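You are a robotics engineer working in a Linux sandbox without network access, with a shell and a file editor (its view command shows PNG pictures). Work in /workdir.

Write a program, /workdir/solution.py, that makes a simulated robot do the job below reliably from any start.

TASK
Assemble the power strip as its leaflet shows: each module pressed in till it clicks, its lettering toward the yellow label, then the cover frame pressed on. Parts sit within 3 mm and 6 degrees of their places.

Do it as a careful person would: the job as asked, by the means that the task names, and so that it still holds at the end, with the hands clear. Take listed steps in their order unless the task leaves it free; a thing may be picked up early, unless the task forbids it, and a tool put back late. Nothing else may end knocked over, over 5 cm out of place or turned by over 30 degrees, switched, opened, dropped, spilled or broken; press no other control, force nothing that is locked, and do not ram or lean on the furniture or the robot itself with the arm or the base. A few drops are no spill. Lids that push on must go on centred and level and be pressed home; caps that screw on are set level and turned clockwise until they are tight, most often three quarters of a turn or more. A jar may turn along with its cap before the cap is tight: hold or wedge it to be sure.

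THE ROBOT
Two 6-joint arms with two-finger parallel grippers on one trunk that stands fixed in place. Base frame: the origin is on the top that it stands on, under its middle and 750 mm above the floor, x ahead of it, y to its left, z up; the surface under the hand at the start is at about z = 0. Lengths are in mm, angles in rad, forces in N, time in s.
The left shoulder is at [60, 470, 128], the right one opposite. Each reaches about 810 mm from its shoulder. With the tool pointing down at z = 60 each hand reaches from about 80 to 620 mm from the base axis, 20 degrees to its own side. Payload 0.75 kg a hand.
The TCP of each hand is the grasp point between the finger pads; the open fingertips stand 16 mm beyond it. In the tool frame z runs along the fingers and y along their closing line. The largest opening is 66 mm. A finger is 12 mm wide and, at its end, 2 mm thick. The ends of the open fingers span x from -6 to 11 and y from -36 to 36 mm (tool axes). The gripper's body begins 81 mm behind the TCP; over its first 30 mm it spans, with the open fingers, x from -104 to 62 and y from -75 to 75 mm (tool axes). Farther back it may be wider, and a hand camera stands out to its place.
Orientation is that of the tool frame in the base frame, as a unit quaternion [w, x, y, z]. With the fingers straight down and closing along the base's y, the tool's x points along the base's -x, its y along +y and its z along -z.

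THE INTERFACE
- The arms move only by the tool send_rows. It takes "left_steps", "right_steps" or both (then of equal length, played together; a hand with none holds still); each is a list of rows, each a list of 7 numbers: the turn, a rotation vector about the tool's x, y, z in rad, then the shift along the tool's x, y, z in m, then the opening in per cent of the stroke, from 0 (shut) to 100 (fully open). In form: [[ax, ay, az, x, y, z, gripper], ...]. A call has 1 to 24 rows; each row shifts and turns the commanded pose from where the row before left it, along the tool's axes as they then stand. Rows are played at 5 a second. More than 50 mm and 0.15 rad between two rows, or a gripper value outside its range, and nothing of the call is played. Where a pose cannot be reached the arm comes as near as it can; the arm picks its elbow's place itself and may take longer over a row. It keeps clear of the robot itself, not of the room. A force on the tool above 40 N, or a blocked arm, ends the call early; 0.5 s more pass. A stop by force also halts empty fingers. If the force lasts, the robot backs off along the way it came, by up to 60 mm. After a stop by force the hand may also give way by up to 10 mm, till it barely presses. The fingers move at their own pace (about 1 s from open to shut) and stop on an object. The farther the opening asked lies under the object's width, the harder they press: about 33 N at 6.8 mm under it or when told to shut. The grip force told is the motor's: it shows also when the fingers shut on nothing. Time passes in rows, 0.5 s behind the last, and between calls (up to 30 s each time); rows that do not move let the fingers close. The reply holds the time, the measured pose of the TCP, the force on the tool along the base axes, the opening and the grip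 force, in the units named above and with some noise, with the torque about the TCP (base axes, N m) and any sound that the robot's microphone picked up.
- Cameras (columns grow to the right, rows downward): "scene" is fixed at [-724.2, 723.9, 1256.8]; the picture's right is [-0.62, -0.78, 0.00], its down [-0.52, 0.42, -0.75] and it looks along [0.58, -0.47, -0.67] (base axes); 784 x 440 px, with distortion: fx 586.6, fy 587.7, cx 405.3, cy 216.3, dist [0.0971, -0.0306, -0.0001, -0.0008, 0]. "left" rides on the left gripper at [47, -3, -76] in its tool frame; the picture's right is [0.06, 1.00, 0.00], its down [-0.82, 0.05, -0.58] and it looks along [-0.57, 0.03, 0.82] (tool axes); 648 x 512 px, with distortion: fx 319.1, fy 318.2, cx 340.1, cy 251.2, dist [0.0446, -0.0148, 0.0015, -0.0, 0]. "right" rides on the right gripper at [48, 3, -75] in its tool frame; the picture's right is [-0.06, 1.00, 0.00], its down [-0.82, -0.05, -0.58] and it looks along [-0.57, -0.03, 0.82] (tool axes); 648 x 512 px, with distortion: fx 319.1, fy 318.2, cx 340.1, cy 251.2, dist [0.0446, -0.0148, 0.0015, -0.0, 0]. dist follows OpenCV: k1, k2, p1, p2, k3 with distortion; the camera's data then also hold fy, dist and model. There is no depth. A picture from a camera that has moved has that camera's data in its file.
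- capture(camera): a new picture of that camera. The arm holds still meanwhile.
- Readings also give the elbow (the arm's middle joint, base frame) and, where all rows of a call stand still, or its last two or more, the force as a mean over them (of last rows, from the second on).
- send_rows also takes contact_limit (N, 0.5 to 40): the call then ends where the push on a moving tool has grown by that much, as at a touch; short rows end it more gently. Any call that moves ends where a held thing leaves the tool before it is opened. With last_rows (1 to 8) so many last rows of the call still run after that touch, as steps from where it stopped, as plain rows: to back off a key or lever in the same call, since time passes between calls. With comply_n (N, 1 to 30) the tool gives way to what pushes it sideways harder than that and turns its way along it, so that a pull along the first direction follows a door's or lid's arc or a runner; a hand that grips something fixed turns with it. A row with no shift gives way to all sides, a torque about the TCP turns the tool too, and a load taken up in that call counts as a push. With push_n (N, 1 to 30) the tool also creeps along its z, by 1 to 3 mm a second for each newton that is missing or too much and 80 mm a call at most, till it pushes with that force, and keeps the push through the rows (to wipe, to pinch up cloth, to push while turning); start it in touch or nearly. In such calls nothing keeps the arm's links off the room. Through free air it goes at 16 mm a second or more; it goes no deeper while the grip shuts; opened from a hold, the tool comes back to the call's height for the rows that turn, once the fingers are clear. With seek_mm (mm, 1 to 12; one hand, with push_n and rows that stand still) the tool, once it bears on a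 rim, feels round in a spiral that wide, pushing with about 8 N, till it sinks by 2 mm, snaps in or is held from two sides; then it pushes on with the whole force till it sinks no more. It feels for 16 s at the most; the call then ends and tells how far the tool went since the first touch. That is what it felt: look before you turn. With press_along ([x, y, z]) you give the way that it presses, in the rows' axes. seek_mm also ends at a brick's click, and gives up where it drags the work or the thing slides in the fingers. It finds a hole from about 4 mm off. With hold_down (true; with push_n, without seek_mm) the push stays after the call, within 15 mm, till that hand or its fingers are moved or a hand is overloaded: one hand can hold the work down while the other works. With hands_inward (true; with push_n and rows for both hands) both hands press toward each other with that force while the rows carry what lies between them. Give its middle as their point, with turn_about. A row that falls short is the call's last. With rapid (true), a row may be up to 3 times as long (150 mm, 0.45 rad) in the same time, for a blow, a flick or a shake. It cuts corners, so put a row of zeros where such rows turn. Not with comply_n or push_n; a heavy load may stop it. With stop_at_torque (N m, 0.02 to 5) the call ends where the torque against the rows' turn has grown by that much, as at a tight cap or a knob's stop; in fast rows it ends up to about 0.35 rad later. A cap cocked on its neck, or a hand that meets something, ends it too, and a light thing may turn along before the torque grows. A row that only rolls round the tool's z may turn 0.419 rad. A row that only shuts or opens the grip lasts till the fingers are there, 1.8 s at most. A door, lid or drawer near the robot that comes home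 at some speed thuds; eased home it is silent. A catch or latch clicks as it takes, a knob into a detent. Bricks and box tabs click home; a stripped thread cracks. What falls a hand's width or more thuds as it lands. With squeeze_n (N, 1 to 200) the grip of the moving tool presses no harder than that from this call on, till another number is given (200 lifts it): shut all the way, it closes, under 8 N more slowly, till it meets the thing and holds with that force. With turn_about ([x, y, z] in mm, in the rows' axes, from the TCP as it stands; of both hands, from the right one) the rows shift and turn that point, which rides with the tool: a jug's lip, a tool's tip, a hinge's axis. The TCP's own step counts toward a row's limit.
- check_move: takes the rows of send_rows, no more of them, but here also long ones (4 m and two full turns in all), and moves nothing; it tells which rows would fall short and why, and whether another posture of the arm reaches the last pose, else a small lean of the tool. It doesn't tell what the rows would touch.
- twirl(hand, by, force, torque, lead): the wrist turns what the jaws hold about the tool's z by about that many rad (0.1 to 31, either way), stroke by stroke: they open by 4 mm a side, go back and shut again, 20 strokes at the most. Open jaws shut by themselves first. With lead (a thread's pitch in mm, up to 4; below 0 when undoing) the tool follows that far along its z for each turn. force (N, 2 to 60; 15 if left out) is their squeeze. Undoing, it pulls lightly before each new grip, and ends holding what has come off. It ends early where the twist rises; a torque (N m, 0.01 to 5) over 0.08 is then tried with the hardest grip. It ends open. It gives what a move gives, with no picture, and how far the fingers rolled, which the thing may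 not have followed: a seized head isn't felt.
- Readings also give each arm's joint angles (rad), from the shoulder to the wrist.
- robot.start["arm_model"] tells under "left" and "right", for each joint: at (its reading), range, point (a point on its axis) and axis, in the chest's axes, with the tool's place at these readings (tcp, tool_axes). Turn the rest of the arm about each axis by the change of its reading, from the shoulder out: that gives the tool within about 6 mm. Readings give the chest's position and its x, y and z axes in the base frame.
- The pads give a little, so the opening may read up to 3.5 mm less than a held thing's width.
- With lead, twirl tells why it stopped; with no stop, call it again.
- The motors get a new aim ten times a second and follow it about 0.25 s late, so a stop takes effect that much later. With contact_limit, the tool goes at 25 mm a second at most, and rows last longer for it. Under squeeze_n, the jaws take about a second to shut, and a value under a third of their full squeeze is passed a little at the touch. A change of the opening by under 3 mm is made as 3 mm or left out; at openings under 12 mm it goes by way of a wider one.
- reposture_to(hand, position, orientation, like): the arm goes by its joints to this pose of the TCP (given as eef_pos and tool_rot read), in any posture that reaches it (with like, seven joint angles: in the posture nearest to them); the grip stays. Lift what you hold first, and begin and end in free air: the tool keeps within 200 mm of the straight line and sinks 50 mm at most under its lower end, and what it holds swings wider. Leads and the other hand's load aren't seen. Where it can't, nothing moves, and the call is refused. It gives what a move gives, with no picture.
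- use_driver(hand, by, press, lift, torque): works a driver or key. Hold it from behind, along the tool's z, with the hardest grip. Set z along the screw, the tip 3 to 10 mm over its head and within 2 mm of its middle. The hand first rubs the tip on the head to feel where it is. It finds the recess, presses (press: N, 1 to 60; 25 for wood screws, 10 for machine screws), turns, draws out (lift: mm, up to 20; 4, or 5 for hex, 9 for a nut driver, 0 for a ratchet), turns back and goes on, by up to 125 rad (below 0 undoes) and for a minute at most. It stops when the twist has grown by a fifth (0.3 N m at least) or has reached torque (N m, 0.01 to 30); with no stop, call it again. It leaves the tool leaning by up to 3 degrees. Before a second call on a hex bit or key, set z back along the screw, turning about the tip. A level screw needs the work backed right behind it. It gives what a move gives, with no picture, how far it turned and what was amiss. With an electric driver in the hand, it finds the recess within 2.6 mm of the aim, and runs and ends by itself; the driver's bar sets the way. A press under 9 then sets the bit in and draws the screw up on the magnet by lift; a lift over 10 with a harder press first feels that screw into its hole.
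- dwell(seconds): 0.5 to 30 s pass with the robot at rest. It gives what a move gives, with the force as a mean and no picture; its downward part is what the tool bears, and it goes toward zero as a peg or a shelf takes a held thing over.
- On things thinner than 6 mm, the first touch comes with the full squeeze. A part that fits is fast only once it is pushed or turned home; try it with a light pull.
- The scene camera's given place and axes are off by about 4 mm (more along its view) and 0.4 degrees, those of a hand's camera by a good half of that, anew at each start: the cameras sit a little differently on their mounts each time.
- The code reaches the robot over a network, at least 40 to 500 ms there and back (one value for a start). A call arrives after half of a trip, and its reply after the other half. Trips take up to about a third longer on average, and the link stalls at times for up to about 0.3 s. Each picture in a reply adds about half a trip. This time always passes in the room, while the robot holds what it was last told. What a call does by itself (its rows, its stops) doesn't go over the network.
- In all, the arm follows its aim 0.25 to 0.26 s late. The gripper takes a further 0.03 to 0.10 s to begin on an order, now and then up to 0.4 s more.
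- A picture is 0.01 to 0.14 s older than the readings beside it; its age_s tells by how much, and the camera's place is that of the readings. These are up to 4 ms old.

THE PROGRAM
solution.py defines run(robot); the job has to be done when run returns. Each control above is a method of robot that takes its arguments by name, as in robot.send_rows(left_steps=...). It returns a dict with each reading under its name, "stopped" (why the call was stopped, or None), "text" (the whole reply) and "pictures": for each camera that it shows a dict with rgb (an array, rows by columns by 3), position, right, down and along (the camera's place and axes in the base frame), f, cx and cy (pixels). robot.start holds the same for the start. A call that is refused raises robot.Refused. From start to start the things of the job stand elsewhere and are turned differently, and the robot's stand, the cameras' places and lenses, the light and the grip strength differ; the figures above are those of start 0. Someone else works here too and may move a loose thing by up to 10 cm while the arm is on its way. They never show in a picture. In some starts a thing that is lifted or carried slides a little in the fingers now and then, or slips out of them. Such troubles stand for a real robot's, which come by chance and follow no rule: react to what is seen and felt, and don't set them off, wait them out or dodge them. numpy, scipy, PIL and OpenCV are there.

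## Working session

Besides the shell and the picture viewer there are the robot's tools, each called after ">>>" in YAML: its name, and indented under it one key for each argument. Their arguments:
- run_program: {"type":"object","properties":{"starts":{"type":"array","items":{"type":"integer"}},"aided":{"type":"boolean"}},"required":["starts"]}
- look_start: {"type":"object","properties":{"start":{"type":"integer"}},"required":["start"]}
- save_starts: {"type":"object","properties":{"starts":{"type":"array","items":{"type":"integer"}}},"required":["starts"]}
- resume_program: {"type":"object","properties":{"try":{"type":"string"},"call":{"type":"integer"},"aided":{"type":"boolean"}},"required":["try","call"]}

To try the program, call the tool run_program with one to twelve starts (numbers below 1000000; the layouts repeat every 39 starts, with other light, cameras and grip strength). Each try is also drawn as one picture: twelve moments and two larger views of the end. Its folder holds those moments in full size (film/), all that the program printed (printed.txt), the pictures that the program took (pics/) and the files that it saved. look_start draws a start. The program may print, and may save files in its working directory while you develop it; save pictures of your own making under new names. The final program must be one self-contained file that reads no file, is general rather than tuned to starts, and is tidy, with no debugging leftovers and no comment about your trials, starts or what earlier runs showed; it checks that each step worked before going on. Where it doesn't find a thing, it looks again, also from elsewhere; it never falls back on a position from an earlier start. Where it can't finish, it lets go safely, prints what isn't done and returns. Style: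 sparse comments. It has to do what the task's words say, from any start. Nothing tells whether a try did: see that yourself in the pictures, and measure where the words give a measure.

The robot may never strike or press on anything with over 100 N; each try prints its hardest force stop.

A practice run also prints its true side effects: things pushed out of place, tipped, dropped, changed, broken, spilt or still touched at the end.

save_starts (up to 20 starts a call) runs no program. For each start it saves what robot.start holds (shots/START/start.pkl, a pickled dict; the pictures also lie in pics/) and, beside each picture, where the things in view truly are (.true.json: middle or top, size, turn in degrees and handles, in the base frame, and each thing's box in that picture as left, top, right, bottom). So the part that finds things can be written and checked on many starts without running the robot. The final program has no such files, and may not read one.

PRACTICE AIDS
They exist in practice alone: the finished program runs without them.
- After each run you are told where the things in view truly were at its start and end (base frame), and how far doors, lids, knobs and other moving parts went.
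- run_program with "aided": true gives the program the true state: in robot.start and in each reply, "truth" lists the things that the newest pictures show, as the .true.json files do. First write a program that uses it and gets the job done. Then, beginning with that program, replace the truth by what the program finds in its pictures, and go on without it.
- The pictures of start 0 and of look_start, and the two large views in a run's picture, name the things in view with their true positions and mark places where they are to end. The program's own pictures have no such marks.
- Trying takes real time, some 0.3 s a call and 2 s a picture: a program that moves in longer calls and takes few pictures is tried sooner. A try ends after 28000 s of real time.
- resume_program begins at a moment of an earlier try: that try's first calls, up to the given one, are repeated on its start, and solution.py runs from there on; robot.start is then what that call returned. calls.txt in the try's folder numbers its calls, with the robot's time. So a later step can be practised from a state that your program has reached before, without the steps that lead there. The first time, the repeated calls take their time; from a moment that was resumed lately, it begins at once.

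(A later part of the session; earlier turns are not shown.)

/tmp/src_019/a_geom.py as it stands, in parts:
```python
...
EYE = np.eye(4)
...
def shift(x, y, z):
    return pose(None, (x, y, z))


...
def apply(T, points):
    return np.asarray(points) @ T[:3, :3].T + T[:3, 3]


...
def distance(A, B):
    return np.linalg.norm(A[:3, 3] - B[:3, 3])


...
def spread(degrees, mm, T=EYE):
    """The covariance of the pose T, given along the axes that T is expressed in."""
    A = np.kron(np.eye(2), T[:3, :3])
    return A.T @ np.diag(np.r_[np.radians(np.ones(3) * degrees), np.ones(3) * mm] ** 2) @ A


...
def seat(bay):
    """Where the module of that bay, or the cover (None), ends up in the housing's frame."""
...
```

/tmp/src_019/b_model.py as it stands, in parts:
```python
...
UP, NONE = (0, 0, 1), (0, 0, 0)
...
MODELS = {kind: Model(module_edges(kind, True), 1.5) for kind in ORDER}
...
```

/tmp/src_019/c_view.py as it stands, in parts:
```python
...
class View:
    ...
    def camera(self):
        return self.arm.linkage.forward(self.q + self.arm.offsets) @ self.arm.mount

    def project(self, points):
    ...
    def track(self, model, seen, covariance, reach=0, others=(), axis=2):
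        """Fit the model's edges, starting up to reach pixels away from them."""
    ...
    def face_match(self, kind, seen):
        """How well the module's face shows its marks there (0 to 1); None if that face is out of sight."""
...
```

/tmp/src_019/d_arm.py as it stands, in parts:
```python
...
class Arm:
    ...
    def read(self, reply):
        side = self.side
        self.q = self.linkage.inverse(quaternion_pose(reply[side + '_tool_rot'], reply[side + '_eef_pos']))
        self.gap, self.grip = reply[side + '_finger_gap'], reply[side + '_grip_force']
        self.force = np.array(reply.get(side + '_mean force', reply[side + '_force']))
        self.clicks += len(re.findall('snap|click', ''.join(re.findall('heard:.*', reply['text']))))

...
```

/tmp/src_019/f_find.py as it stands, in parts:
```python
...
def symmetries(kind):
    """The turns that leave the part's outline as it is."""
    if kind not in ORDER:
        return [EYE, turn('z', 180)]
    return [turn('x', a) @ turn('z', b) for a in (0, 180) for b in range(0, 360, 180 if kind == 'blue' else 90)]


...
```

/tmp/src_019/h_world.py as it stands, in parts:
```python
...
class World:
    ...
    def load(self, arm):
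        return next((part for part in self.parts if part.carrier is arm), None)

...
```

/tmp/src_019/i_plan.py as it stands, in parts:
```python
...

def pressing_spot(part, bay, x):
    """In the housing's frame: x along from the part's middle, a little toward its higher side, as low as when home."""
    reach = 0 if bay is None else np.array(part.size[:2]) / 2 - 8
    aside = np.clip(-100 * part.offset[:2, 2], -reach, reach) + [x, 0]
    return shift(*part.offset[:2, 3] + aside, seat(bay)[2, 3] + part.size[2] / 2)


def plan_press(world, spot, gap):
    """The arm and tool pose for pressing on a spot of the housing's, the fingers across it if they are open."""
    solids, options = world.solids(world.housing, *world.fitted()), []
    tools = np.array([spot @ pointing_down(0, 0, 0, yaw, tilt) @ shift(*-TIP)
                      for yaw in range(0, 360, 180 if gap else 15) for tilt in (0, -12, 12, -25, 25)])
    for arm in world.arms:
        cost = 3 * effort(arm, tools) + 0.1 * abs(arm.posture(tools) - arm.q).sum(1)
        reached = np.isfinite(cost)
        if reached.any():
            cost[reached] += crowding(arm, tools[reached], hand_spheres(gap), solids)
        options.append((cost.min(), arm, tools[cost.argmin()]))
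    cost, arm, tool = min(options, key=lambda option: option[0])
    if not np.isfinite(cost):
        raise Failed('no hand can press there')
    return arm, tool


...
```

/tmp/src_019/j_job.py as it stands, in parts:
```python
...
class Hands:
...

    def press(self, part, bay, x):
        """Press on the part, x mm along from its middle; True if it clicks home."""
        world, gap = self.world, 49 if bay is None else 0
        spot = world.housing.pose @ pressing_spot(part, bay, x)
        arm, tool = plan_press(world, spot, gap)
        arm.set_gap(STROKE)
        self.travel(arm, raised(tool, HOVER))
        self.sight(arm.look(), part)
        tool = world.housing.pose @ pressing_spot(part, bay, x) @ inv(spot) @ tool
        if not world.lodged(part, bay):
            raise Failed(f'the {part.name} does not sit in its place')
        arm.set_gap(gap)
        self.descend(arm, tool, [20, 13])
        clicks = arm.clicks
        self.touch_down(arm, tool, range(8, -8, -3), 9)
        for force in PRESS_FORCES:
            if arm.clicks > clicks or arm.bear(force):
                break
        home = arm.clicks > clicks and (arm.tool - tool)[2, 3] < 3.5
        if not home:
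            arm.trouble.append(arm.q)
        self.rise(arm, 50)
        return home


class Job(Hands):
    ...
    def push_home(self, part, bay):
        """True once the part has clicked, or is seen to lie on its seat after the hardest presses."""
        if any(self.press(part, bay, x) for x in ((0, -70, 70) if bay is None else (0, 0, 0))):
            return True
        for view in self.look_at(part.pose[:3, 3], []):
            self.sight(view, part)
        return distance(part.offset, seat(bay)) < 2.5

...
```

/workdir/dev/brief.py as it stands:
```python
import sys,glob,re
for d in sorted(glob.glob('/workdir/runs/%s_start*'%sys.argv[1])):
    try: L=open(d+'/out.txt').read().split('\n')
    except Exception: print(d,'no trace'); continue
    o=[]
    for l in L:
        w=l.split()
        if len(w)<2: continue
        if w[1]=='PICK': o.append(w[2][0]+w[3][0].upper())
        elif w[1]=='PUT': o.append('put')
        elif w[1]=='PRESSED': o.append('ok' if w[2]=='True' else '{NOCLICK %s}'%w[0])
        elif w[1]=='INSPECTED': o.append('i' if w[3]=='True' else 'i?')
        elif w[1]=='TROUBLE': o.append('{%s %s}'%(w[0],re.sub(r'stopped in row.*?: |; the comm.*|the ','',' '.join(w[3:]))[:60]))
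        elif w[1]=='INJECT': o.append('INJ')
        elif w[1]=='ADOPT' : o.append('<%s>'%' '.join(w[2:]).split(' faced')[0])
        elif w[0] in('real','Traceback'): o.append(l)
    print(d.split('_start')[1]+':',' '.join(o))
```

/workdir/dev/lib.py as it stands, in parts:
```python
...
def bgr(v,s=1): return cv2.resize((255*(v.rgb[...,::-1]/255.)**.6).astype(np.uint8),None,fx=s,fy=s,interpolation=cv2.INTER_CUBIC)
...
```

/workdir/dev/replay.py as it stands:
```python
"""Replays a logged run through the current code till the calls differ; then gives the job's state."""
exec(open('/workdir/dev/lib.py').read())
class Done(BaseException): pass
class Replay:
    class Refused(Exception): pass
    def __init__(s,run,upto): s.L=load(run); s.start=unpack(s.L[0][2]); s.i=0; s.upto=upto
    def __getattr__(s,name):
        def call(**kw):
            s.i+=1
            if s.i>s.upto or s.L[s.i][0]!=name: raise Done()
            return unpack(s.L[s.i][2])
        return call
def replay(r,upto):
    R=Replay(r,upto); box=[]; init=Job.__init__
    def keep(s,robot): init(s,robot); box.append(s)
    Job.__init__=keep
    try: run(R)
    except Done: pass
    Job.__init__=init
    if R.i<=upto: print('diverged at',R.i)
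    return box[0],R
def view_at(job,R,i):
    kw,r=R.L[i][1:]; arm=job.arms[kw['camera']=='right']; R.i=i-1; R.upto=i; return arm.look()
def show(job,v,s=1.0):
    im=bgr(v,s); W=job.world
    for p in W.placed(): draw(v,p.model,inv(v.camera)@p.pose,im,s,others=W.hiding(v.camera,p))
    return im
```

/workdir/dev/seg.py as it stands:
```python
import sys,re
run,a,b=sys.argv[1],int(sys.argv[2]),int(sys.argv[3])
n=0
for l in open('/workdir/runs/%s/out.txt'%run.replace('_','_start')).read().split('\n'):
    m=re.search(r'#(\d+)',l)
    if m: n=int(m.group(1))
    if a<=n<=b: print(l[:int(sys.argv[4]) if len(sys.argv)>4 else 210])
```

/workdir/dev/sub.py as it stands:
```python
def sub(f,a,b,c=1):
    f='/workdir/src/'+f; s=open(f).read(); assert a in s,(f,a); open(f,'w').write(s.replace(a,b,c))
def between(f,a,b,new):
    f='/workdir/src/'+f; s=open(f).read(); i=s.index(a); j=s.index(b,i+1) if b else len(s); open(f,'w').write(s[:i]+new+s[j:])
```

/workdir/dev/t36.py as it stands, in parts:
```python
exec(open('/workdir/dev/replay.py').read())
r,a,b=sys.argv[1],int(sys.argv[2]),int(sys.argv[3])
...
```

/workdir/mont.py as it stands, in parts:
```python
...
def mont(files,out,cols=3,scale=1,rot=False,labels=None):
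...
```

View /workdir/v/a.png

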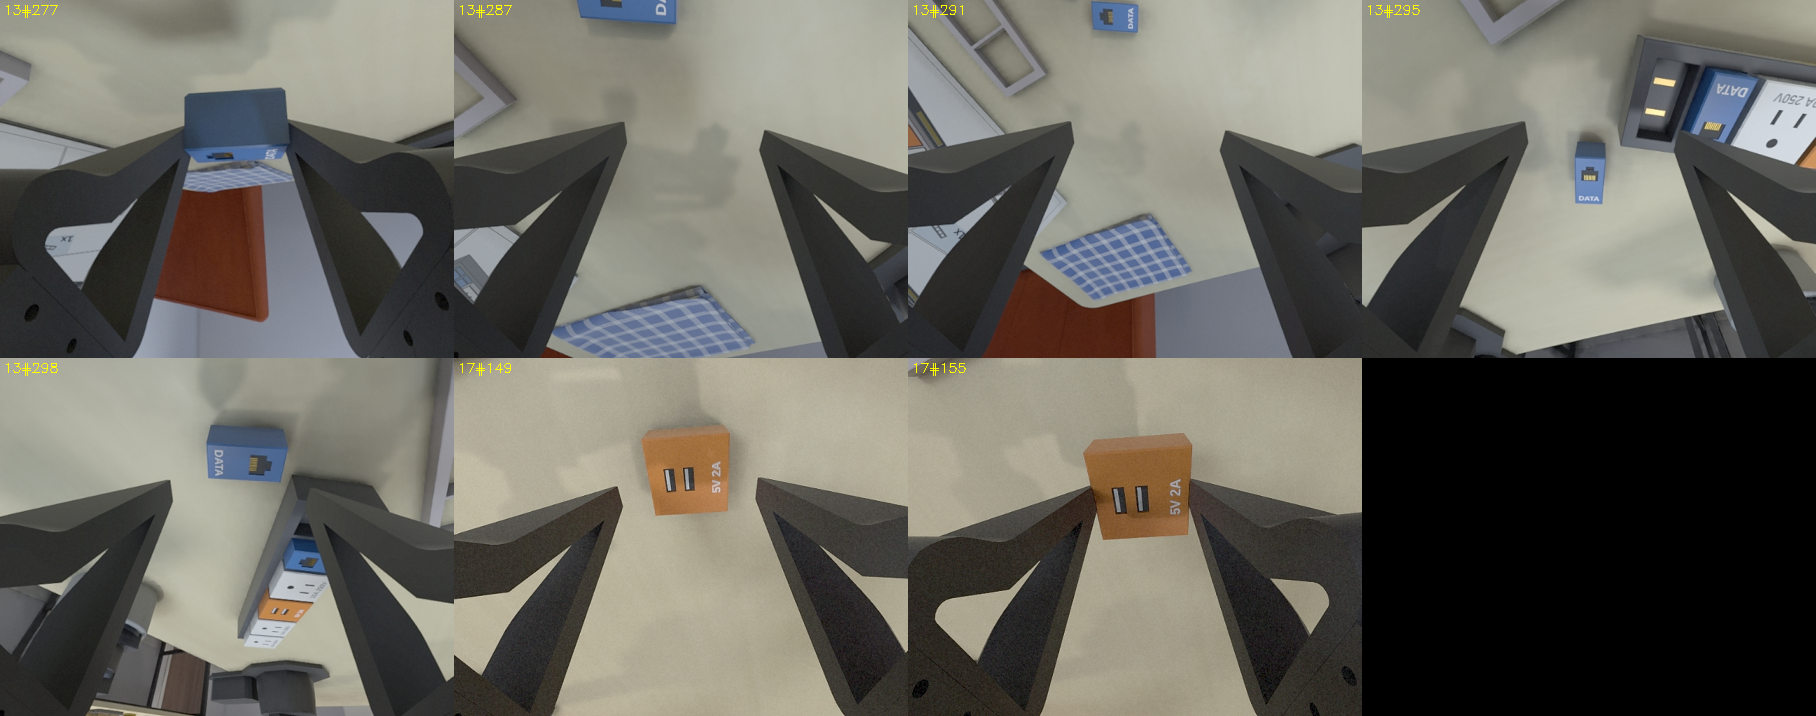

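```bash
cd /workdir && cat > /tmp/e6.py <<'E'
exec(open('/workdir/dev/sub.py').read())
between('i_plan.py','def pressing_spot','def plan_press','''def pressing_spot(part, bay, attempt):
    """In the housing's frame, as low as when home: the part's middle, then its higher side or the cover's ends."""
    half = np.array(part.size) / 2
    if bay is None:
        aside = [(0, -70, 70)[attempt], 0]
    else:
        aside = np.clip(-100 * part.offset[:2, 2], 8 - half[:2], half[:2] - 8) * (attempt > 0)
    return shift(*apply(part.offset, half * UP)[:2] + aside, seat(bay)[2, 3] + half[2])


''')
sub('j_job.py','''    def press(self, part, bay, x):
        """Press on the part, x mm along from its middle; True if it clicks home."""''','''    def press(self, part, bay, attempt):
        """Press on the part; True if it clicks home."""''')
sub('j_job.py','pressing_spot(part, bay, x)','pressing_spot(part, bay, attempt)',5)
sub('j_job.py','any(self.press(part, bay, x) for x in ((0, -70, 70) if bay is None else (0, 0, 0)))','any(self.press(part, bay, attempt) for attempt in range(3))')
E
python /tmp/e6.py && ./build.sh dev/hook.py dev/trace.py && cp -r src /tmp/src_020
```

```text
1954 solution.py
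```

>>> run_program:
  starts: [24,25,26,27,28,29,30,31,32,33,34,35]
  aided: true

```text
start 24: the program ran to its end; ended at 592 s after 370 calls; force stops 0; side effects: none; picture: runs/020_start24/film.png
truly, at the start (base frame, mm): strip housing middle [273.0, 2.0, 15.0], turned 97.0 degrees; white socket module middle [273.0, -179.0, 13.0], turned -135.0 degrees; white socket module middle [286.0, -253.0, 13.0], turned 116.0 degrees; orange charger module middle [184.0, -361.0, 13.0], turned -122.0 degrees; white socket module middle [259.0, 362.0, 13.0], turned 111.0 degrees; blue data module middle [134.0, 38.0, 11.0], turned 43.0 degrees; blue data module middle [344.0, 171.0, 11.0], turned 29.0 degrees; cover frame middle [370.0, -30.0, 6.0], turned -90.0 degrees; power strip leaflet middle [515.0, 105.0, 133.0], turned -90.0 degrees; tea towel middle [446.0, 465.0, 3.0], its own corners [[320.0, 565.0, 1.0], [319.0, 559.0, 3.0], [327.0, 560.0, 4.0], [330.0, 563.0, 7.0]], 26% lying open
truly, at the end (base frame, mm): strip housing middle [273.0, 2.0, 15.0], turned 97.0 degrees; white socket module middle [279.0, -46.0, 29.0], turned 98.0 degrees; white socket module middle [285.0, -91.0, 29.0], turned 98.0 degrees; orange charger module middle [273.0, 0.0, 29.0], turned 98.0 degrees; white socket module middle [267.0, 46.0, 29.0], turned 97.0 degrees; blue data module middle [259.0, 106.0, 29.0], turned -83.0 degrees; blue data module middle [263.0, 81.0, 29.0], turned 97.0 degrees; cover frame middle [273.0, 2.0, 36.0], turned 97.0 degrees; tea towel middle [446.0, 465.0, 3.0], its own corners [[320.0, 565.0, 1.0], [319.0, 559.0, 3.0], [327.0, 560.0, 4.0], [330.0, 563.0, 7.0]], 26% lying open
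The power strip is assembled.

start 25: the program ran to its end; ended at 533 s after 338 calls; force stops 0; side effects: none; picture: runs/020_start25/film.png
truly, at the start (base frame, mm): strip housing middle [229.0, 10.0, 15.0], turned -91.0 degrees; white socket module middle [194.0, 254.0, 13.0], turned -61.0 degrees; white socket module middle [467.0, -120.0, 13.0], turned 8.0 degrees; orange charger module middle [21.0, -95.0, 13.0], turned 79.0 degrees; white socket module middle [298.0, 184.0, 13.0], turned 73.0 degrees; blue data module middle [355.0, -267.0, 11.0], turned -41.0 degrees; blue data module middle [137.0, 59.0, 11.0], turned -99.0 degrees; cover frame middle [315.0, 6.0, 6.0], turned -93.0 degrees; power strip leaflet middle [479.0, 150.0, 133.0], turned -90.0 degrees; used paper cup middle [716.0, -76.0, 46.0], turned -111.0 degrees; used paper cup middle [719.0, -186.0, 46.0], turned -90.0 degrees; tea towel middle [396.0, 515.0, 3.0], its own corners [[270.0, 615.0, 1.0], [269.0, 609.0, 3.0], [277.0, 610.0, 4.0], [280.0, 613.0, 7.0]], 26% lying open
truly, at the end (base frame, mm): strip housing middle [229.0, 10.0, 15.0], turned -91.0 degrees; white socket module middle [231.0, 104.0, 29.0], turned -91.0 degrees; white socket module middle [229.0, -34.0, 29.0], turned -91.0 degrees; orange charger module middle [229.0, 12.0, 29.0], turned -91.0 degrees; white socket module middle [230.0, 58.0, 29.0], turned -91.0 degrees; blue data module middle [228.0, -70.0, 29.0], turned -91.0 degrees; blue data module middle [227.0, -95.0, 29.0], turned -91.0 degrees; cover frame middle [229.0, 10.0, 36.0], turned -91.0 degrees; tea towel middle [396.0, 515.0, 3.0], its own corners [[270.0, 615.0, 1.0], [269.0, 609.0, 3.0], [277.0, 610.0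, 4.0], [280.0, 613.0, 7.0]], 26% lying open; power strip leaflet middle [479.0, 150.0, 133.0], turned -90.0 degrees
The power strip is assembled.

start 26: the program ran to its end; ended at 772 s after 379 calls; force stops 0; side effects: none; picture: runs/020_start26/film.png
truly, at the start (base frame, mm): strip housing middle [233.0, 215.0, 15.0], turned 76.0 degrees; white socket module middle [65.0, -69.0, 13.0], turned -6.0 degrees; white socket module middle [202.0, -25.0, 13.0], turned 56.0 degrees; orange charger module middle [199.0, -128.0, 13.0], turned 23.0 degrees; white socket module middle [82.0, 280.0, 13.0], turned 27.0 degrees; blue data module middle [146.0, -270.0, 11.0], turned 172.0 degrees; blue data module middle [127.0, -87.0, 11.0], turned 90.0 degrees; cover frame middle [335.0, -62.0, 6.0], turned -90.0 degrees; tea towel middle [396.0, 465.0, 3.0], its own corners [[269.0, 565.0, 1.0], [269.0, 559.0, 3.0], [277.0, 560.0, 4.0], [280.0, 563.0, 7.0]], 26% lying open; pinched used paper cup middle [729.0, -357.0, 46.0], turned -90.0 degrees; power strip leaflet middle [479.0, 100.0, 133.0], turned -90.0 degrees; used paper cup middle [719.0, -236.0, 46.0], turned -90.0 degrees
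truly, at the end (base frame, mm): strip housing middle [233.0, 215.0, 15.0], turned 76.0 degrees; white socket module middle [244.0, 258.0, 29.0], turned 76.0 degrees; white socket module middle [210.0, 124.0, 29.0], turned 76.0 degrees; orange charger module middle [232.0, 213.0, 30.0], turned 76.0 degrees; white socket module middle [221.0, 169.0, 29.0], turned 75.0 degrees; blue data module middle [252.0, 292.0, 29.0], turned 76.0 degrees; blue data module middle [258.0, 317.0, 29.0], turned 76.0 degrees; cover frame middle [233.0, 215.0, 36.0], turned 76.0 degrees; tea towel middle [396.0, 465.0, 3.0], its own corners [[269.0, 565.0, 1.0], [269.0, 559.0, 3.0], [277.0, 560.0, 4.0], [280.0, 563.0, 7.0]], 26% lying open; power strip leaflet middle [479.0, 100.0, 133.0], turned -90.0 degrees
The power strip is assembled.

start 27: the program ran to its end; ended at 522 s after 324 calls; force stops 0; side effects: none; picture: runs/020_start27/film.png
truly, at the start (base frame, mm): strip housing middle [44.0, 209.0, 15.0], turned -66.0 degrees; white socket module middle [202.0, 22.0, 13.0], turned 77.0 degrees; white socket module middle [82.0, -87.0, 13.0], turned -42.0 degrees; orange charger module middle [190.0, -88.0, 13.0], turned 149.0 degrees; white socket module middle [197.0, 397.0, 13.0], turned -14.0 degrees; blue data module middle [95.0, -15.0, 11.0], turned -139.0 degrees; blue data module middle [164.0, 105.0, 11.0], turned -132.0 degrees; cover frame middle [282.0, 55.0, 6.0], turned -94.0 degrees; power strip leaflet middle [462.0, 231.0, 133.0], turned -90.0 degrees; tea towel middle [396.0, 615.0, 3.0], its own corners [[269.0, 715.0, 1.0], [269.0, 709.0, 3.0], [277.0, 710.0, 4.0], [280.0, 713.0, 7.0]], 26% lying open; pinched used paper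 cup middle [729.0, -207.0, 46.0], turned -90.0 degrees
truly, at the end (base frame, mm): strip housing middle [44.0, 209.0, 15.0], turned -66.0 degrees; white socket module middle [25.0, 253.0, 30.0], turned -66.0 degrees; white socket module middle [61.0, 168.0, 29.0], turned -66.0 degrees; orange charger module middle [43.0, 211.0, 29.0], turned -67.0 degrees; white socket module middle [6.0, 295.0, 30.0], turned -66.0 degrees; blue data module middle [86.0, 113.0, 29.0], turned -66.0 degrees; blue data module middle [76.0, 136.0, 29.0], turned -66.0 degrees; cover frame middle [44.0, 209.0, 36.0], turned -66.0 degrees; power strip leaflet middle [462.0, 231.0, 133.0], turned -90.0 degrees; tea towel middle [396.0, 615.0, 3.0], its own corners [[269.0, 715.0, 1.0], [269.0, 709.0, 3.0], [277.0, 710.0, 4.0], [280.0, 713.0, 7.0]], 26% lying open
The power strip is assembled.

start 28: the program ran to its end; ended at 565 s after 344 calls; force stops 1, the hardest at 40 N; side effects: none; picture: runs/020_start28/film.png
truly, at the start (base frame, mm): strip housing middle [185.0, -97.0, 15.0], turned -171.0 degrees; white socket module middle [135.0, 64.0, 13.0], turned 135.0 degrees; white socket module middle [214.0, 76.0, 13.0], turned -3.0 degrees; orange charger module middle [138.0, -317.0, 13.0], turned 130.0 degrees; white socket module middle [224.0, 8.0, 13.0], turned -71.0 degrees; blue data module middle [264.0, -187.0, 11.0], turned -161.0 degrees; blue data module middle [169.0, 197.0, 11.0], turned 142.0 degrees; cover frame middle [377.0, -11.0, 6.0], turned -91.0 degrees; power strip leaflet middle [524.0, 61.0, 133.0], turned -91.0 degrees; tea towel middle [446.0, 465.0, 3.0], its own corners [[319.0, 565.0, 1.0], [319.0, 559.0, 3.0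], [327.0, 560.0, 4.0], [330.0, 563.0, 7.0]], 26% lying open
truly, at the end (base frame, mm): strip housing middle [185.0, -97.0, 15.0], turned -171.0 degrees; white socket module middle [278.0, -82.0, 29.0], turned -171.0 degrees; white socket module middle [142.0, -104.0, 29.0], turned -171.0 degrees; orange charger module middle [187.0, -97.0, 29.0], turned -171.0 degrees; white socket module middle [232.0, -89.0, 29.0], turned -171.0 degrees; blue data module middle [82.0, -114.0, 29.0], turned -171.0 degrees; blue data module middle [106.0, -110.0, 29.0], turned -171.0 degrees; cover frame middle [185.0, -97.0, 36.0], turned -171.0 degrees; tea towel middle [446.0, 465.0, 3.0], its own corners [[319.0, 565.0, 1.0], [319.0, 559.0, 3.0], [327.0, 560.0, 4.0], [330.0, 563.0, 7.0]], 26% lying open
The power strip is assembled.

start 29: the program ran to its end; ended at 612 s after 375 calls; force stops 0; side effects: none; picture: runs/020_start29/film.png
truly, at the start (base frame, mm): strip housing middle [198.0, 19.0, 15.0], turned 177.0 degrees; white socket module middle [131.0, 142.0, 13.0], turned -6.0 degrees; white socket module middle [158.0, -191.0, 13.0], turned 126.0 degrees; orange charger module middle [350.0, -401.0, 13.0], turned 57.0 degrees; white socket module middle [204.0, -79.0, 13.0], turned -10.0 degrees; blue data module middle [347.0, -289.0, 11.0], turned 131.0 degrees; blue data module middle [277.0, 120.0, 11.0], turned -140.0 degrees; cover frame middle [370.0, -80.0, 6.0], turned -90.0 degrees; power strip leaflet middle [525.0, 45.0, 133.0], turned -88.0 degrees; tea towel middle [446.0, 415.0, 3.0], its own corners [[320.0, 515.0, 1.0], [319.0, 509.0, 3.0], [327.0, 510.0, 4.0], [330.0, 513.0, 7.0]], 26% lying open; used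 paper cup middle [769.0, -286.0, 46.0], turned -90.0 degrees; used paper cup middle [766.0, -176.0, 46.0], turned -111.0 degrees; pinched used paper cup middle [779.0, -407.0, 46.0], turned -90.0 degrees
truly, at the end (base frame, mm): strip housing middle [198.0, 19.0, 15.0], turned 177.0 degrees; white socket module middle [292.0, 14.0, 29.0], turned 177.0 degrees; white socket module middle [246.0, 16.0, 29.0], turned 177.0 degrees; orange charger module middle [200.0, 19.0, 29.0], turned 177.0 degrees; white socket module middle [155.0, 21.0, 29.0], turned 177.0 degrees; blue data module middle [119.0, 23.0, 29.0], turned 177.0 degrees; blue data module middle [94.0, 23.0, 29.0], turned 177.0 degrees; cover frame middle [198.0, 19.0, 36.0], turned 177.0 degrees; tea towel middle [446.0, 415.0, 3.0], its own corners [[320.0, 515.0, 1.0], [319.0, 509.0, 3.0], [327.0, 510.0, 4.0], [330.0, 513.0, 7.0]], 26% lying open
The power strip is assembled.

start 30: the program ran to its end; ended at 610 s after 321 calls; force stops 0; side effects: none; picture: runs/020_start30/film.png
truly, at the start (base frame, mm): strip housing middle [279.0, -27.0, 15.0], turned -86.0 degrees; white socket module middle [235.0, 255.0, 13.0], turned 145.0 degrees; white socket module middle [196.0, -189.0, 13.0], turned -59.0 degrees; orange charger module middle [288.0, -299.0, 13.0], turned -40.0 degrees; white socket module middle [312.0, 218.0, 13.0], turned -113.0 degrees; blue data module middle [435.0, -257.0, 11.0], turned -158.0 degrees; blue data module middle [142.0, -34.0, 11.0], turned -163.0 degrees; cover frame middle [374.0, -84.0, 6.0], turned 91.0 degrees; power strip leaflet middle [533.0, 101.0, 133.0], turned -88.0 degrees; tea towel middle [446.0, 465.0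, 3.0], its own corners [[320.0, 565.0, 1.0], [319.0, 559.0, 3.0], [327.0, 560.0, 4.0], [330.0, 563.0, 7.0]], 26% lying open
truly, at the end (base frame, mm): strip housing middle [279.0, -27.0, 15.0], turned -86.0 degrees; white socket module middle [275.0, 21.0, 29.0], turned -86.0 degrees; white socket module middle [282.0, -71.0, 29.0], turned -86.0 degrees; orange charger module middle [279.0, -25.0, 29.0], turned -86.0 degrees; white socket module middle [272.0, 67.0, 29.0], turned -86.0 degrees; blue data module middle [284.0, -106.0, 29.0], turned -86.0 degrees; blue data module middle [286.0, -131.0, 29.0], turned -86.0 degrees; cover frame middle [279.0, -27.0, 36.0], turned -86.0 degrees; tea towel middle [446.0, 465.0, 3.0], its own corners [[320.0, 565.0, 1.0], [319.0, 559.0, 3.0], [327.0, 560.0, 4.0], [330.0, 563.0, 7.0]], 26% lying open
The power strip is assembled.

start 31: the program ran to its end; ended at 579 s after 376 calls; force stops 0; side effects: none; picture: runs/020_start31/film.png
truly, at the start (base frame, mm): strip housing middle [290.0, 25.0, 15.0], turned 90.0 degrees; white socket module middle [372.0, 307.0, 13.0], turned -69.0 degrees; white socket module middle [458.0, -162.0, 13.0], turned 87.0 degrees; orange charger module middle [154.0, 65.0, 13.0], turned 15.0 degrees; white socket module middle [203.0, 351.0, 13.0], turned -125.0 degrees; blue data module middle [173.0, 192.0, 11.0], turned 82.0 degrees; blue data module middle [245.0, 421.0, 11.0], turned -79.0 degrees; cover frame middle [382.0, 111.0, 6.0], turned -89.0 degrees; power strip leaflet middle [529.0, 200.0, 133.0], turned -90.0 degrees
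truly, at the end (base frame, mm): strip housing middle [290.0, 25.0, 15.0], turned 90.0 degrees; white socket module middle [290.0, -23.0, 29.0], turned 90.0 degrees; white socket module middle [290.0, -69.0, 29.0], turned 90.0 degrees; orange charger module middle [290.0, 23.0, 29.0], turned 90.0 degrees; white socket module middle [290.0, 69.0, 29.0], turned 90.0 degrees; blue data module middle [290.0, 104.0, 29.0], turned 90.0 degrees; blue data module middle [290.0, 129.0, 29.0], turned 90.0 degrees; cover frame middle [290.0, 25.0, 36.0], turned 90.0 degrees; power strip leaflet middle [529.0, 200.0, 133.0], turned -90.0 degrees; tea towel middle [446.0, 565.0, 3.0], its own corners [[319.0, 665.0, 1.0], [319.0, 659.0, 3.0], [327.0, 660.0, 4.0], [330.0, 663.0, 7.0]], 26% lying open
The power strip is assembled.

start 32: the program ran to its end; ended at 790 s after 415 calls; force stops 0; side effects: none; picture: runs/020_start32/film.png
truly, at the start (base frame, mm): strip housing middle [260.0, 7.0, 15.0], turned -88.0 degrees; white socket module middle [188.0, 268.0, 13.0], turned 6.0 degrees; white socket module middle [114.0, -172.0, 13.0], turned -156.0 degrees; orange charger module middle [450.0, -189.0, 13.0], turned 11.0 degrees; white socket module middle [122.0, 89.0, 13.0], turned 44.0 degrees; blue data module middle [247.0, -195.0, 11.0], turned -139.0 degrees; blue data module middle [253.0, 317.0, 11.0], turned 115.0 degrees; cover frame middle [369.0, -24.0, 6.0], turned -91.0 degrees; power strip leaflet middle [530.0, 84.0, 133.0], turned -86.0 degrees; tea towel middle [446.0, 465.0, 3.0], its own corners [[320.0, 565.0, 1.0], [319.0, 559.0, 3.0], [327.0, 560.0, 4.0], [330.0, 563.0, 7.0]], 26% lying open
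truly, at the end (base frame, mm): strip housing middle [260.0, 7.0, 15.0], turned -88.0 degrees; white socket module middle [258.0, 101.0, 29.0], turned -88.0 degrees; white socket module middle [262.0, -37.0, 29.0], turned -88.0 degrees; orange charger module middle [260.0, 9.0, 29.0], turned -88.0 degrees; white socket module middle [259.0, 55.0, 29.0], turned -88.0 degrees; blue data module middle [263.0, -97.0, 29.0], turned -88.0 degrees; blue data module middle [263.0, -72.0, 29.0], turned -88.0 degrees; cover frame middle [260.0, 7.0, 36.0], turned -88.0 degrees; tea towel middle [446.0, 465.0, 3.0], its own corners [[320.0, 565.0, 1.0], [319.0, 559.0, 3.0], [327.0, 560.0, 4.0], [330.0, 563.0, 7.0]], 26% lying open
The power strip is assembled.

start 33: the program ran to its end; ended at 544 s after 357 calls; force stops 0; side effects: none; picture: runs/020_start33/film.png
truly, at the start (base frame, mm): strip housing middle [171.0, -27.0, 15.0], turned -87.0 degrees; white socket module middle [294.0, 308.0, 13.0], turned -66.0 degrees; white socket module middle [369.0, -223.0, 13.0], turned -32.0 degrees; orange charger module middle [199.0, -364.0, 13.0], turned 85.0 degrees; white socket module middle [184.0, 202.0, 13.0], turned -124.0 degrees; blue data module middle [345.0, -146.0, 11.0], turned 18.0 degrees; blue data module middle [380.0, 236.0, 11.0], turned 13.0 degrees; cover frame middle [311.0, 47.0, 6.0], turned -77.0 degrees; power strip leaflet middle [533.0, 105.0, 133.0], turned -90.0 degrees; tea towel middle [446.0, 465.0, 3.0], its own corners [[319.0, 565.0, 1.0], [319.0, 559.0, 3.0], [327.0, 560.0, 4.0], [330.0, 563.0, 7.0]], 26% lying open
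truly, at the end (base frame, mm): strip housing middle [171.0, -27.0, 15.0], turned -87.0 degrees; white socket module middle [166.0, 67.0, 29.0], turned -87.0 degrees; white socket module middle [173.0, -71.0, 29.0], turned -87.0 degrees; orange charger module middle [170.0, -25.0, 29.0], turned -87.0 degrees; white socket module middle [168.0, 21.0, 29.0], turned -87.0 degrees; blue data module middle [175.0, -107.0, 29.0], turned -87.0 degrees; blue data module middle [175.0, -132.0, 29.0], turned -87.0 degrees; cover frame middle [171.0, -27.0, 36.0], turned -87.0 degrees; tea towel middle [446.0, 465.0, 3.0], its own corners [[319.0, 565.0, 1.0], [319.0, 559.0, 3.0], [327.0, 560.0, 4.0], [330.0, 563.0, 7.0]], 26% lying open
The power strip is assembled.

start 34: the program ran to its end; ended at 627 s after 340 calls; force stops 0; side effects: none; picture: runs/020_start34/film.png
truly, at the start (base frame, mm): strip housing middle [287.0, 52.0, 15.0], turned -87.0 degrees; white socket module middle [107.0, -80.0, 13.0], turned 155.0 degrees; white socket module middle [202.0, -188.0, 13.0], turned 88.0 degrees; orange charger module middle [304.0, -193.0, 13.0], turned -167.0 degrees; white socket module middle [151.0, 92.0, 13.0], turned 99.0 degrees; blue data module middle [395.0, -153.0, 11.0], turned 85.0 degrees; blue data module middle [182.0, -109.0, 11.0], turned 43.0 degrees; cover frame middle [381.0, 31.0, 6.0], turned -90.0 degrees; power strip leaflet middle [529.0, 150.0, 133.0], turned -90.0 degrees
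truly, at the end (base frame, mm): strip housing middle [287.0, 52.0, 15.0], turned -87.0 degrees; white socket module middle [284.0, 100.0, 29.0], turned -88.0 degrees; white socket module middle [289.0, 8.0, 29.0], turned -87.0 degrees; orange charger module middle [287.0, 54.0, 29.0], turned -87.0 degrees; white socket module middle [282.0, 146.0, 29.0], turned -87.0 degrees; blue data module middle [291.0, -27.0, 29.0], turned -87.0 degrees; blue data module middle [291.0, -52.0, 29.0], turned -87.0 degrees; cover frame middle [287.0, 52.0, 36.0], turned -87.0 degrees; tea towel middle [446.0, 515.0, 3.0], its own corners [[320.0, 615.0, 1.0], [319.0, 609.0, 3.0], [327.0, 610.0, 4.0], [330.0, 613.0, 7.0]], 26% lying open; power strip leaflet middle [529.0, 150.0, 133.0], turned -90.0 degrees
The power strip is assembled.

start 35: the program ran to its end; ended at 563 s after 348 calls; force stops 0; side effects: none; picture: runs/020_start35/film.png
truly, at the start (base frame, mm): strip housing middle [279.0, 30.0, 15.0], turned 87.0 degrees; white socket module middle [134.0, 68.0, 13.0], turned -171.0 degrees; white socket module middle [195.0, -323.0, 13.0], turned -59.0 degrees; orange charger module middle [385.0, -279.0, 13.0], turned 47.0 degrees; white socket module middle [197.0, 320.0, 13.0], turned 180.0 degrees; blue data module middle [172.0, -34.0, 11.0], turned -127.0 degrees; blue data module middle [84.0, 240.0, 11.0], turned -75.0 degrees; cover frame middle [359.0, -76.0, 6.0], turned -91.0 degrees; power strip leaflet middle [523.0, 28.0, 133.0], turned -89.0 degrees; tea towel middle [446.0, 465.0, 3.0], its own corners [[320.0, 565.0, 1.0], [319.0, 559.0, 3.0], [327.0, 560.0, 4.0], [330.0, 563.0, 7.0]], 26% lying open
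truly, at the end (base frame, mm): strip housing middle [279.0, 30.0, 15.0], turned 87.0 degrees; white socket module middle [274.0, -64.0, 29.0], turned 87.0 degrees; white socket module middle [276.0, -18.0, 29.0], turned 87.0 degrees; orange charger module middle [278.0, 28.0, 29.0], turned 87.0 degrees; white socket module middle [281.0, 74.0, 29.0], turned 87.0 degrees; blue data module middle [283.0, 109.0, 29.0], turned 87.0 degrees; blue data module middle [283.0, 134.0, 29.0], turned 87.0 degrees; cover frame middle [279.0, 30.0, 36.0], turned 87.0 degrees; tea towel middle [446.0, 465.0, 3.0], its own corners [[320.0, 565.0, 1.0], [319.0, 559.0, 3.0], [327.0, 560.0, 4.0], [330.0, 563.0, 7.0]], 26% lying open
The power strip is assembled.
```

```bash
cd /workdir && cat > dev/check.py <<'E'
"end state of aided runs from the newest truth in the log that has each bay filled"
import sys,glob,pickle,numpy as np
BAYS=[('wh',-94),('wh',-48),('or',-2),('wh',44),('bl',79.5),('bl',104.5),('co',0)]
def verdict(d):
    L=pickle.load(open(d+'/log.pkl','rb')); got={}
    H=None
    for _,_,rep in L:
        T=rep.get('truth') or []
        H=next((t for t in T if t['name'].startswith('strip')),H)
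        if not H: continue
        c,s=np.cos(np.radians(H['yaw'])),np.sin(np.radians(H['yaw']))
        for t in T:
            if 'yaw' not in t: continue
            e=np.subtract(t['centre'],H['centre']); x,y=c*e[0]+s*e[1],c*e[1]-s*e[0]
            for k,(n,bx) in enumerate(BAYS):
                if t['name'][:2]==n and np.hypot(x-bx,y)<8 and e[2]<35: got[k]=(np.linalg.norm([x-bx,y,e[2]-(21 if n=='co' else 14)]),abs((t['yaw']-H['yaw']+180)%360-180),t['tilt'])
    return got
if __name__=='__main__':
    for d in sorted(sum((glob.glob('/workdir/runs/%s_start*'%n) for n in sys.argv[1:]),[])):
        g=verdict(d); bad={k:g.get(k) for k in range(7) if k not in g or g[k][0]>2.5 or g[k][1]>4 or g[k][2]>4}
        if bad: print(d.split('/')[-1],'BAD',bad)
E
python dev/check.py 018 019 020; python dev/brief.py 020
```

```text
020_start24 BAD {5: (np.float64(1.29504792218773), 180.0, 180)}
24: wR ok wR ok wL ok oR ok bL put bL {#227 blue module does not sit in its place} bL {#244 blue module sits badly in fingers} bL {#250 blue module is not where it was} <blue [265. 77. 44.] lean 5 up 2> ok bL put bR ok cR ok real 642 cpu 108
25: wL ok wL ok wR ok oR ok bR ok bL put bR {#256 blue module is not where it was} <blue [ 201. -169. 13.] lean 0 up 2> bR ok cR ok real 583 cpu 85
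26: wL ok wL ok wL ok oR put oL {#165 orange module is not where it was} <orange [210. -28. 13.] lean 0 up 2> oL ok bR put bL ok bR {#268 blue module is not where it was} <blue [122. -83. 10.] lean 0 up 0> i bR put bL ok cL ok real 633 cpu 86
27: wL ok wL ok wL ok oL {#146 left arm held thing left tool} <orange [186. -90. 13.] lean 0 up 2> oL {#167 left arm held thing left tool} <orange [ 81. 126. 44.] lean 22 up 2> oL ok bL ok bL ok cL ok real 594 cpu 94
28: wR ok wR ok wR ok oR ok i bL put bR ok bR put bR ok cR ok real 583 cpu 84
29: wL ok wR ok wR ok oR ok i i bR put bR ok bL put bL ok cR {#323 right arm held thing left tool} <cover [370. -76. 6.] lean 0 up 2> cR ok real 619 cpu 92
30: wL ok wL ok wR ok oR {#140 orange module is not where it was} <orange [ 291. -227. 13.] lean 0 up 2> oR ok i bR put bR ok bR ok cR ok real 630 cpu 102
31: wR ok wL ok wL ok oL ok i bL put bL ok bL put bL put bL ok cL ok real 587 cpu 83
32: wL ok wL ok wR ok oR ok bL put bR ok bR put bR ok cR {#302 right arm held thing left tool} {#339 cover is not to be found} <housing [254. 9. 15.] lean 0 up 2> <cover [262. 9. 37.] lean 13 up 2> cL ok real 748 cpu 166
33: wL ok wL ok wR {#113 white module is not where it was} <white [ 280. -182. 13.] lean 0 up 2> wR ok oR ok bR put bR ok bL put bR ok cL ok real 587 cpu 86
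34: wL ok wL ok wR ok oR ok i bR ok bR put bR ok cL ok real 624 cpu 91
35: wR ok wR ok wL ok oR ok i bL put bL ok bL put bL ok cR ok real 593 cpu 88
```

```bash
cd /workdir && python dev/seg.py 020_24 170 340 165 | grep -v "bear\|'heard"
```

```text
#180 PRESSED True
#180 PICK blue left [347. 167.  10.] tilt 38.0 faced True
   #185 see h0.61 b0.79
   #187 see b0.78
   #193 hold True [-0.3  0.  -0.1  0.7  0.7  0. ] gap 40.9 rel [-53.3 -78.4 -53.2 158.8 -93.5  44.3] ('bl', 345, 172, 58, -159, 90)
#193 PUT blue [350. 160.  13.] tilt 52.0
   #196 hold True [-0.2  0.2  0.  -0.1  0.   0.1] gap 40.9 rel [ -0.5  -0.1  24.  150.7 -95.2  41. ] ('bl', 347, 167, 54, 122, 1)
#202 PICK blue left [350. 160.  13.] tilt 0.0 faced True
   #205 see c0.73 b0.78
   #207 see c0.72 b0.82
   #213 hold True [-0.3  0.3  0.2 -0.3  0.2 -0.3] gap 40.9 rel [ -0.2   0.1  23.7 154.7 -95.4  45.5] ('bl', 347, 168, 61, 121, 0)
#213 INSERT blue 4 tilt 0.0
   #215 hold True [-0.2 -0.2  0.1  0.1 -0.   0. ] gap 40.9 rel [-0.7 -0.3  0.2 78.9  0.1 63.1] ('bl', 262, 81, 77, 97, 1)
   #215 see h0.76 c0.73 b0.57
   #218 hold True [-0.2  0.1 -0.1  0.2 -0.   0.4] gap 40.9 rel [ 0.3  0.   0.  80.   0.4 39. ] ('bl', 262, 82, 53, 97, 1)
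   #218 see h0.74
   #222 hold True [ 0.   0.3  0.  -0.1  0.  -0.1] gap 40.9 rel [-0.3  0.2 -0.1 78.7 -0.6 25. ] ('bl', 263, 80, 40, 97, 0)
   #222 see h0.73
   #224 lodged True [0.  0.  0.  0.  0.  8.5]
   #227 see h0.74 c0.72 b0.73
   #227 lodged False [-0.9 -0.   0.5  1.7 -1.6 17.3]
#227 TROUBLE Failed the blue module does not sit in its place
   #227 lodged False [-0.9 -0.   0.5  1.7 -1.6 17.3]
#227 PICK blue left [265.  80.  46.] tilt 1.0 faced True
   #230 see h0.77 c0.73 b0.69
   #232 see h0.76 c0.72 b0.72
   #238 hold True [ 0.1 -0.3  0.1 -1.8  0.4 -6.6] gap 40.9 rel [-0.4  0.1  0.3 80.3 -1.3 71.6] ('bl', 263, 82, 86, 97, 1)
#244 TROUBLE Failed the blue module sits badly in the fingers
   #244 lodged False [-0.3  0.3  0.2  1.5 -1.3 15.7]
#244 PICK blue left [265.  79.  45.] tilt 0.0 faced True
   #248 see h0.84 b0.52 b0.59
   #250 see h0.91 b0.55
#250 TROUBLE Failed the blue module is not where it was
#250 FIND blue
   #256 see h0.74 c0.83 b0.58
   #256 see h0.74 c0.82
   #256 ADOPT blue [265.  77.  44.] lean 5 up 2 faced True ['0.92', '0.78'] ('bl', 263, 81, 38, 98, 3)
   #256 search 2 missing []
   #256 lodged True [-0.2 -1.9  0.1 -1.  -1.1 11.9]
   #259 see h0.78 c0.80 b0.93
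   #259 lodged True [-0.5 -2.1  0.  -0.  -0.7 10. ]
#268 PRESSED True
#268 PICK blue left [134.  38.  10.] tilt 38.0 faced True
   #271 see b0.63
   #273 see b0.72
   #279 hold True [-0.2 -0.6 -0.  -1.3  0.   0.3] gap 40.9 rel [ 42.2  81.8 -42.9  52.3 133.5  45.6] ('bl', 135, 38, 59, -136, 90)
#279 PUT blue [ 210. -220.   13.] tilt 51.0
   #282 hold True [-0.1 -0.4 -0.   0.3  0.  -0.1] gap 40.9 rel [   0.8   -0.2  173.2 -211.5   90.    37.3] ('bl', 212, -218, 51, 91, 179)
#288 PICK blue right [ 210. -220.   13.] tilt 12.0 faced True
   #292 see h0.66 b0.76
   #294 see h0.71 b0.76
   #300 hold True [-0.3  0.4  0.  -0.1 -0.3 -2.1] gap 40.9 rel [  -0.4   -0.2  174.5 -210.8   85.4   43.6] ('bl', 216, -218, 61, 92, 180)
#300 INSERT blue 5 tilt 12.0
   #303 hold True [ 0.2  0.   0.2 -0.1 -0.1 -0.7] gap 40.9 rel [  0.2   0.4   0.4 105.1  -0.7  58.5] ('bl', 259, 106, 76, -82, 180)
   #303 see h0.79
   #306 hold True [ 0.1 -0.7  0.1  0.   0.1  1.8] gap 40.9 rel [ -0.2  -0.3   0.2 104.2  -0.8  40.9] ('bl', 260, 105, 57, -82, 180)
   #306 see h0.78
   #310 hold True [ 0.   0.2 -0.  -0.2  0.  -0.4] gap 40.9 rel [ -0.1   0.3  -0.1 104.2   0.1  22.1] ('bl', 259, 105, 38, -83, 180)
   #310 see h0.78
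   #312 lodged True [0.  0.  0.  0.  0.  8.5]
   #316 see h0.74 c0.78 b0.78
   #316 lodged True [-2.2 -0.8  0.4 -0.2  0.3  7.8]
#326 PRESSED True
#326 PICK cover right [369. -34.   6.] tilt 0.0 faced True
   #330 see h0.68 c0.75
   #332 see c0.70
   #338 hold True [-0.1  0.3  0.   0.3 -0.4  0.7] gap 57.0 rel [  1.1  -1.2 172.6 -45.  -91.1  35.5] ('co', 369, -30, 50, -90, 1)
#338 INSERT cover None tilt 0.0
```

```bash
cd /workdir && cat > dev/t41.py <<'E'
"every face verdict of a run"
exec(open('/workdir/dev/replay.py').read())
r=sys.argv[1]; upto=int(sys.argv[2]); ims=[]
def ff(view,kind,seen,others=()):
    trials=[]
    for way in symmetries(kind):
        if view.face_match(kind,seen@way) is not None:
            fit=view.track(MODELS[kind],seen@way,spread(1.5,4),0,others); trials.append((round(view.face_match(kind,fit.seen) or 0,2),round(float(fit.quality),2)))
    res=_ff(view,kind,seen,others)
    if kind=='blue':
        c=view.project(seen[:3,3]); 
        print(view.arm.robot.i,(view.camera@seen)[:3,3].round(),'dist %.0f'%distance(seen,EYE),trials,res is not None)
        h=int(36*320/seen[2,3]); im=cv2.getRectSubPix(bgr(view),(2*h,2*h),tuple(map(float,c))); ims.append((f'{view.arm.robot.i} {res is not None}',cv2.resize(im,(200,200),interpolation=cv2.INTER_CUBIC)))
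    return res
_ff=find_face; find_face=ff
replay(r,upto)
mont([m for _,m in ims],'/workdir/v/a.png',9,1,labels=[i for i,_ in ims])
E
OMP_NUM_THREADS=1 python dev/t41.py 020_start24 317
```

```text
28 [135.  37.  10.] dist 345 [] False
28 [133.  38.  10.] dist 367 [] False
28 [134.  36.   9.] dist 449 [(0.2, 0.63), (0.28, 0.64)] False
28 [133.  35.   9.] dist 466 [(0.08, 0.64), (0.11, 0.65)] False
28 [134.  39.  10.] dist 507 [] False
28 [346. 167.   9.] dist 365 [] False
28 [348. 168.  10.] dist 381 [] False
28 [350. 168.   9.] dist 426 [(0.19, 0.75), (0.84, 0.81)] True
31 [134.  40.  10.] dist 399 [] False
33 [135.  38.  10.] dist 392 [] False
117 [137.  39.  16.] dist 197 [(0.38, 0.61), (0.06, 0.62)] True
185 [347. 166.  12.] dist 137 [] False
187 [347. 166.  12.] dist 126 [] False
193 [348. 167.  59.] dist 102 [] False
196 [350. 159.  56.] dist 102 [] False
205 [350. 164.  13.] dist 144 [(0.94, 0.78), (0.13, 0.7)] True
207 [350. 163.  13.] dist 127 [(0.94, 0.82), (0.13, 0.75)] True
213 [350. 163.  61.] dist 105 [(0.92, 0.84), (0.25, 0.8)] True
215 [264.  77.  78.] dist 105 [(0.91, 0.73), (0.2, 0.63)] True
218 [263.  78.  54.] dist 104 [(0.9, 0.77), (0.23, 0.75)] True
222 [264.  77.  40.] dist 104 [(0.89, 0.85), (0.19, 0.79)] True
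227 [265.  80.  46.] dist 136 [(0.84, 0.73), (0.0, 0.71)] True
230 [265.  80.  47.] dist 142 [(0.83, 0.69), (-0.05, 0.66)] True
232 [265.  79.  45.] dist 131 [(0.87, 0.72), (0.05, 0.7)] True
238 [265.  79.  87.] dist 111 [(0.92, 0.72), (0.16, 0.64)] True
248 [263.  73.  50.] dist 139 [(0.74, 0.59), (0.26, 0.55)] True
256 [265.  76.  38.] dist 252 [(0.09, 0.8), (0.73, 0.84)] True
259 [264.  78.  39.] dist 144 [(0.93, 0.93), (0.17, 0.8)] True
271 [132.  33.   4.] dist 154 [] False
273 [132.  36.  11.] dist 126 [] False
279 [134.  36.  61.] dist 103 [] False
282 [ 207. -221.   52.] dist 103 [] False
292 [ 212. -219.   11.] dist 145 [(0.04, 0.76), (-0.06, 0.75)] False
294 [ 212. -219.   12.] dist 130 [(0.1, 0.75), (0.08, 0.75)] False
300 [ 211. -220.   59.] dist 106 [(0.04, 0.74), (0.08, 0.75)] False
303 [261. 104.  73.] dist 107 [(-0.08, 0.75), (0.06, 0.75)] False
306 [261. 103.  56.] dist 105 [(-0.09, 0.75), (0.07, 0.75)] False
310 [260. 103.  37.] dist 105 [(-0.07, 0.73), (0.06, 0.75)] False
316 [260. 103.  37.] dist 141 [(0.0, 0.78), (-0.03, 0.78)] False
```

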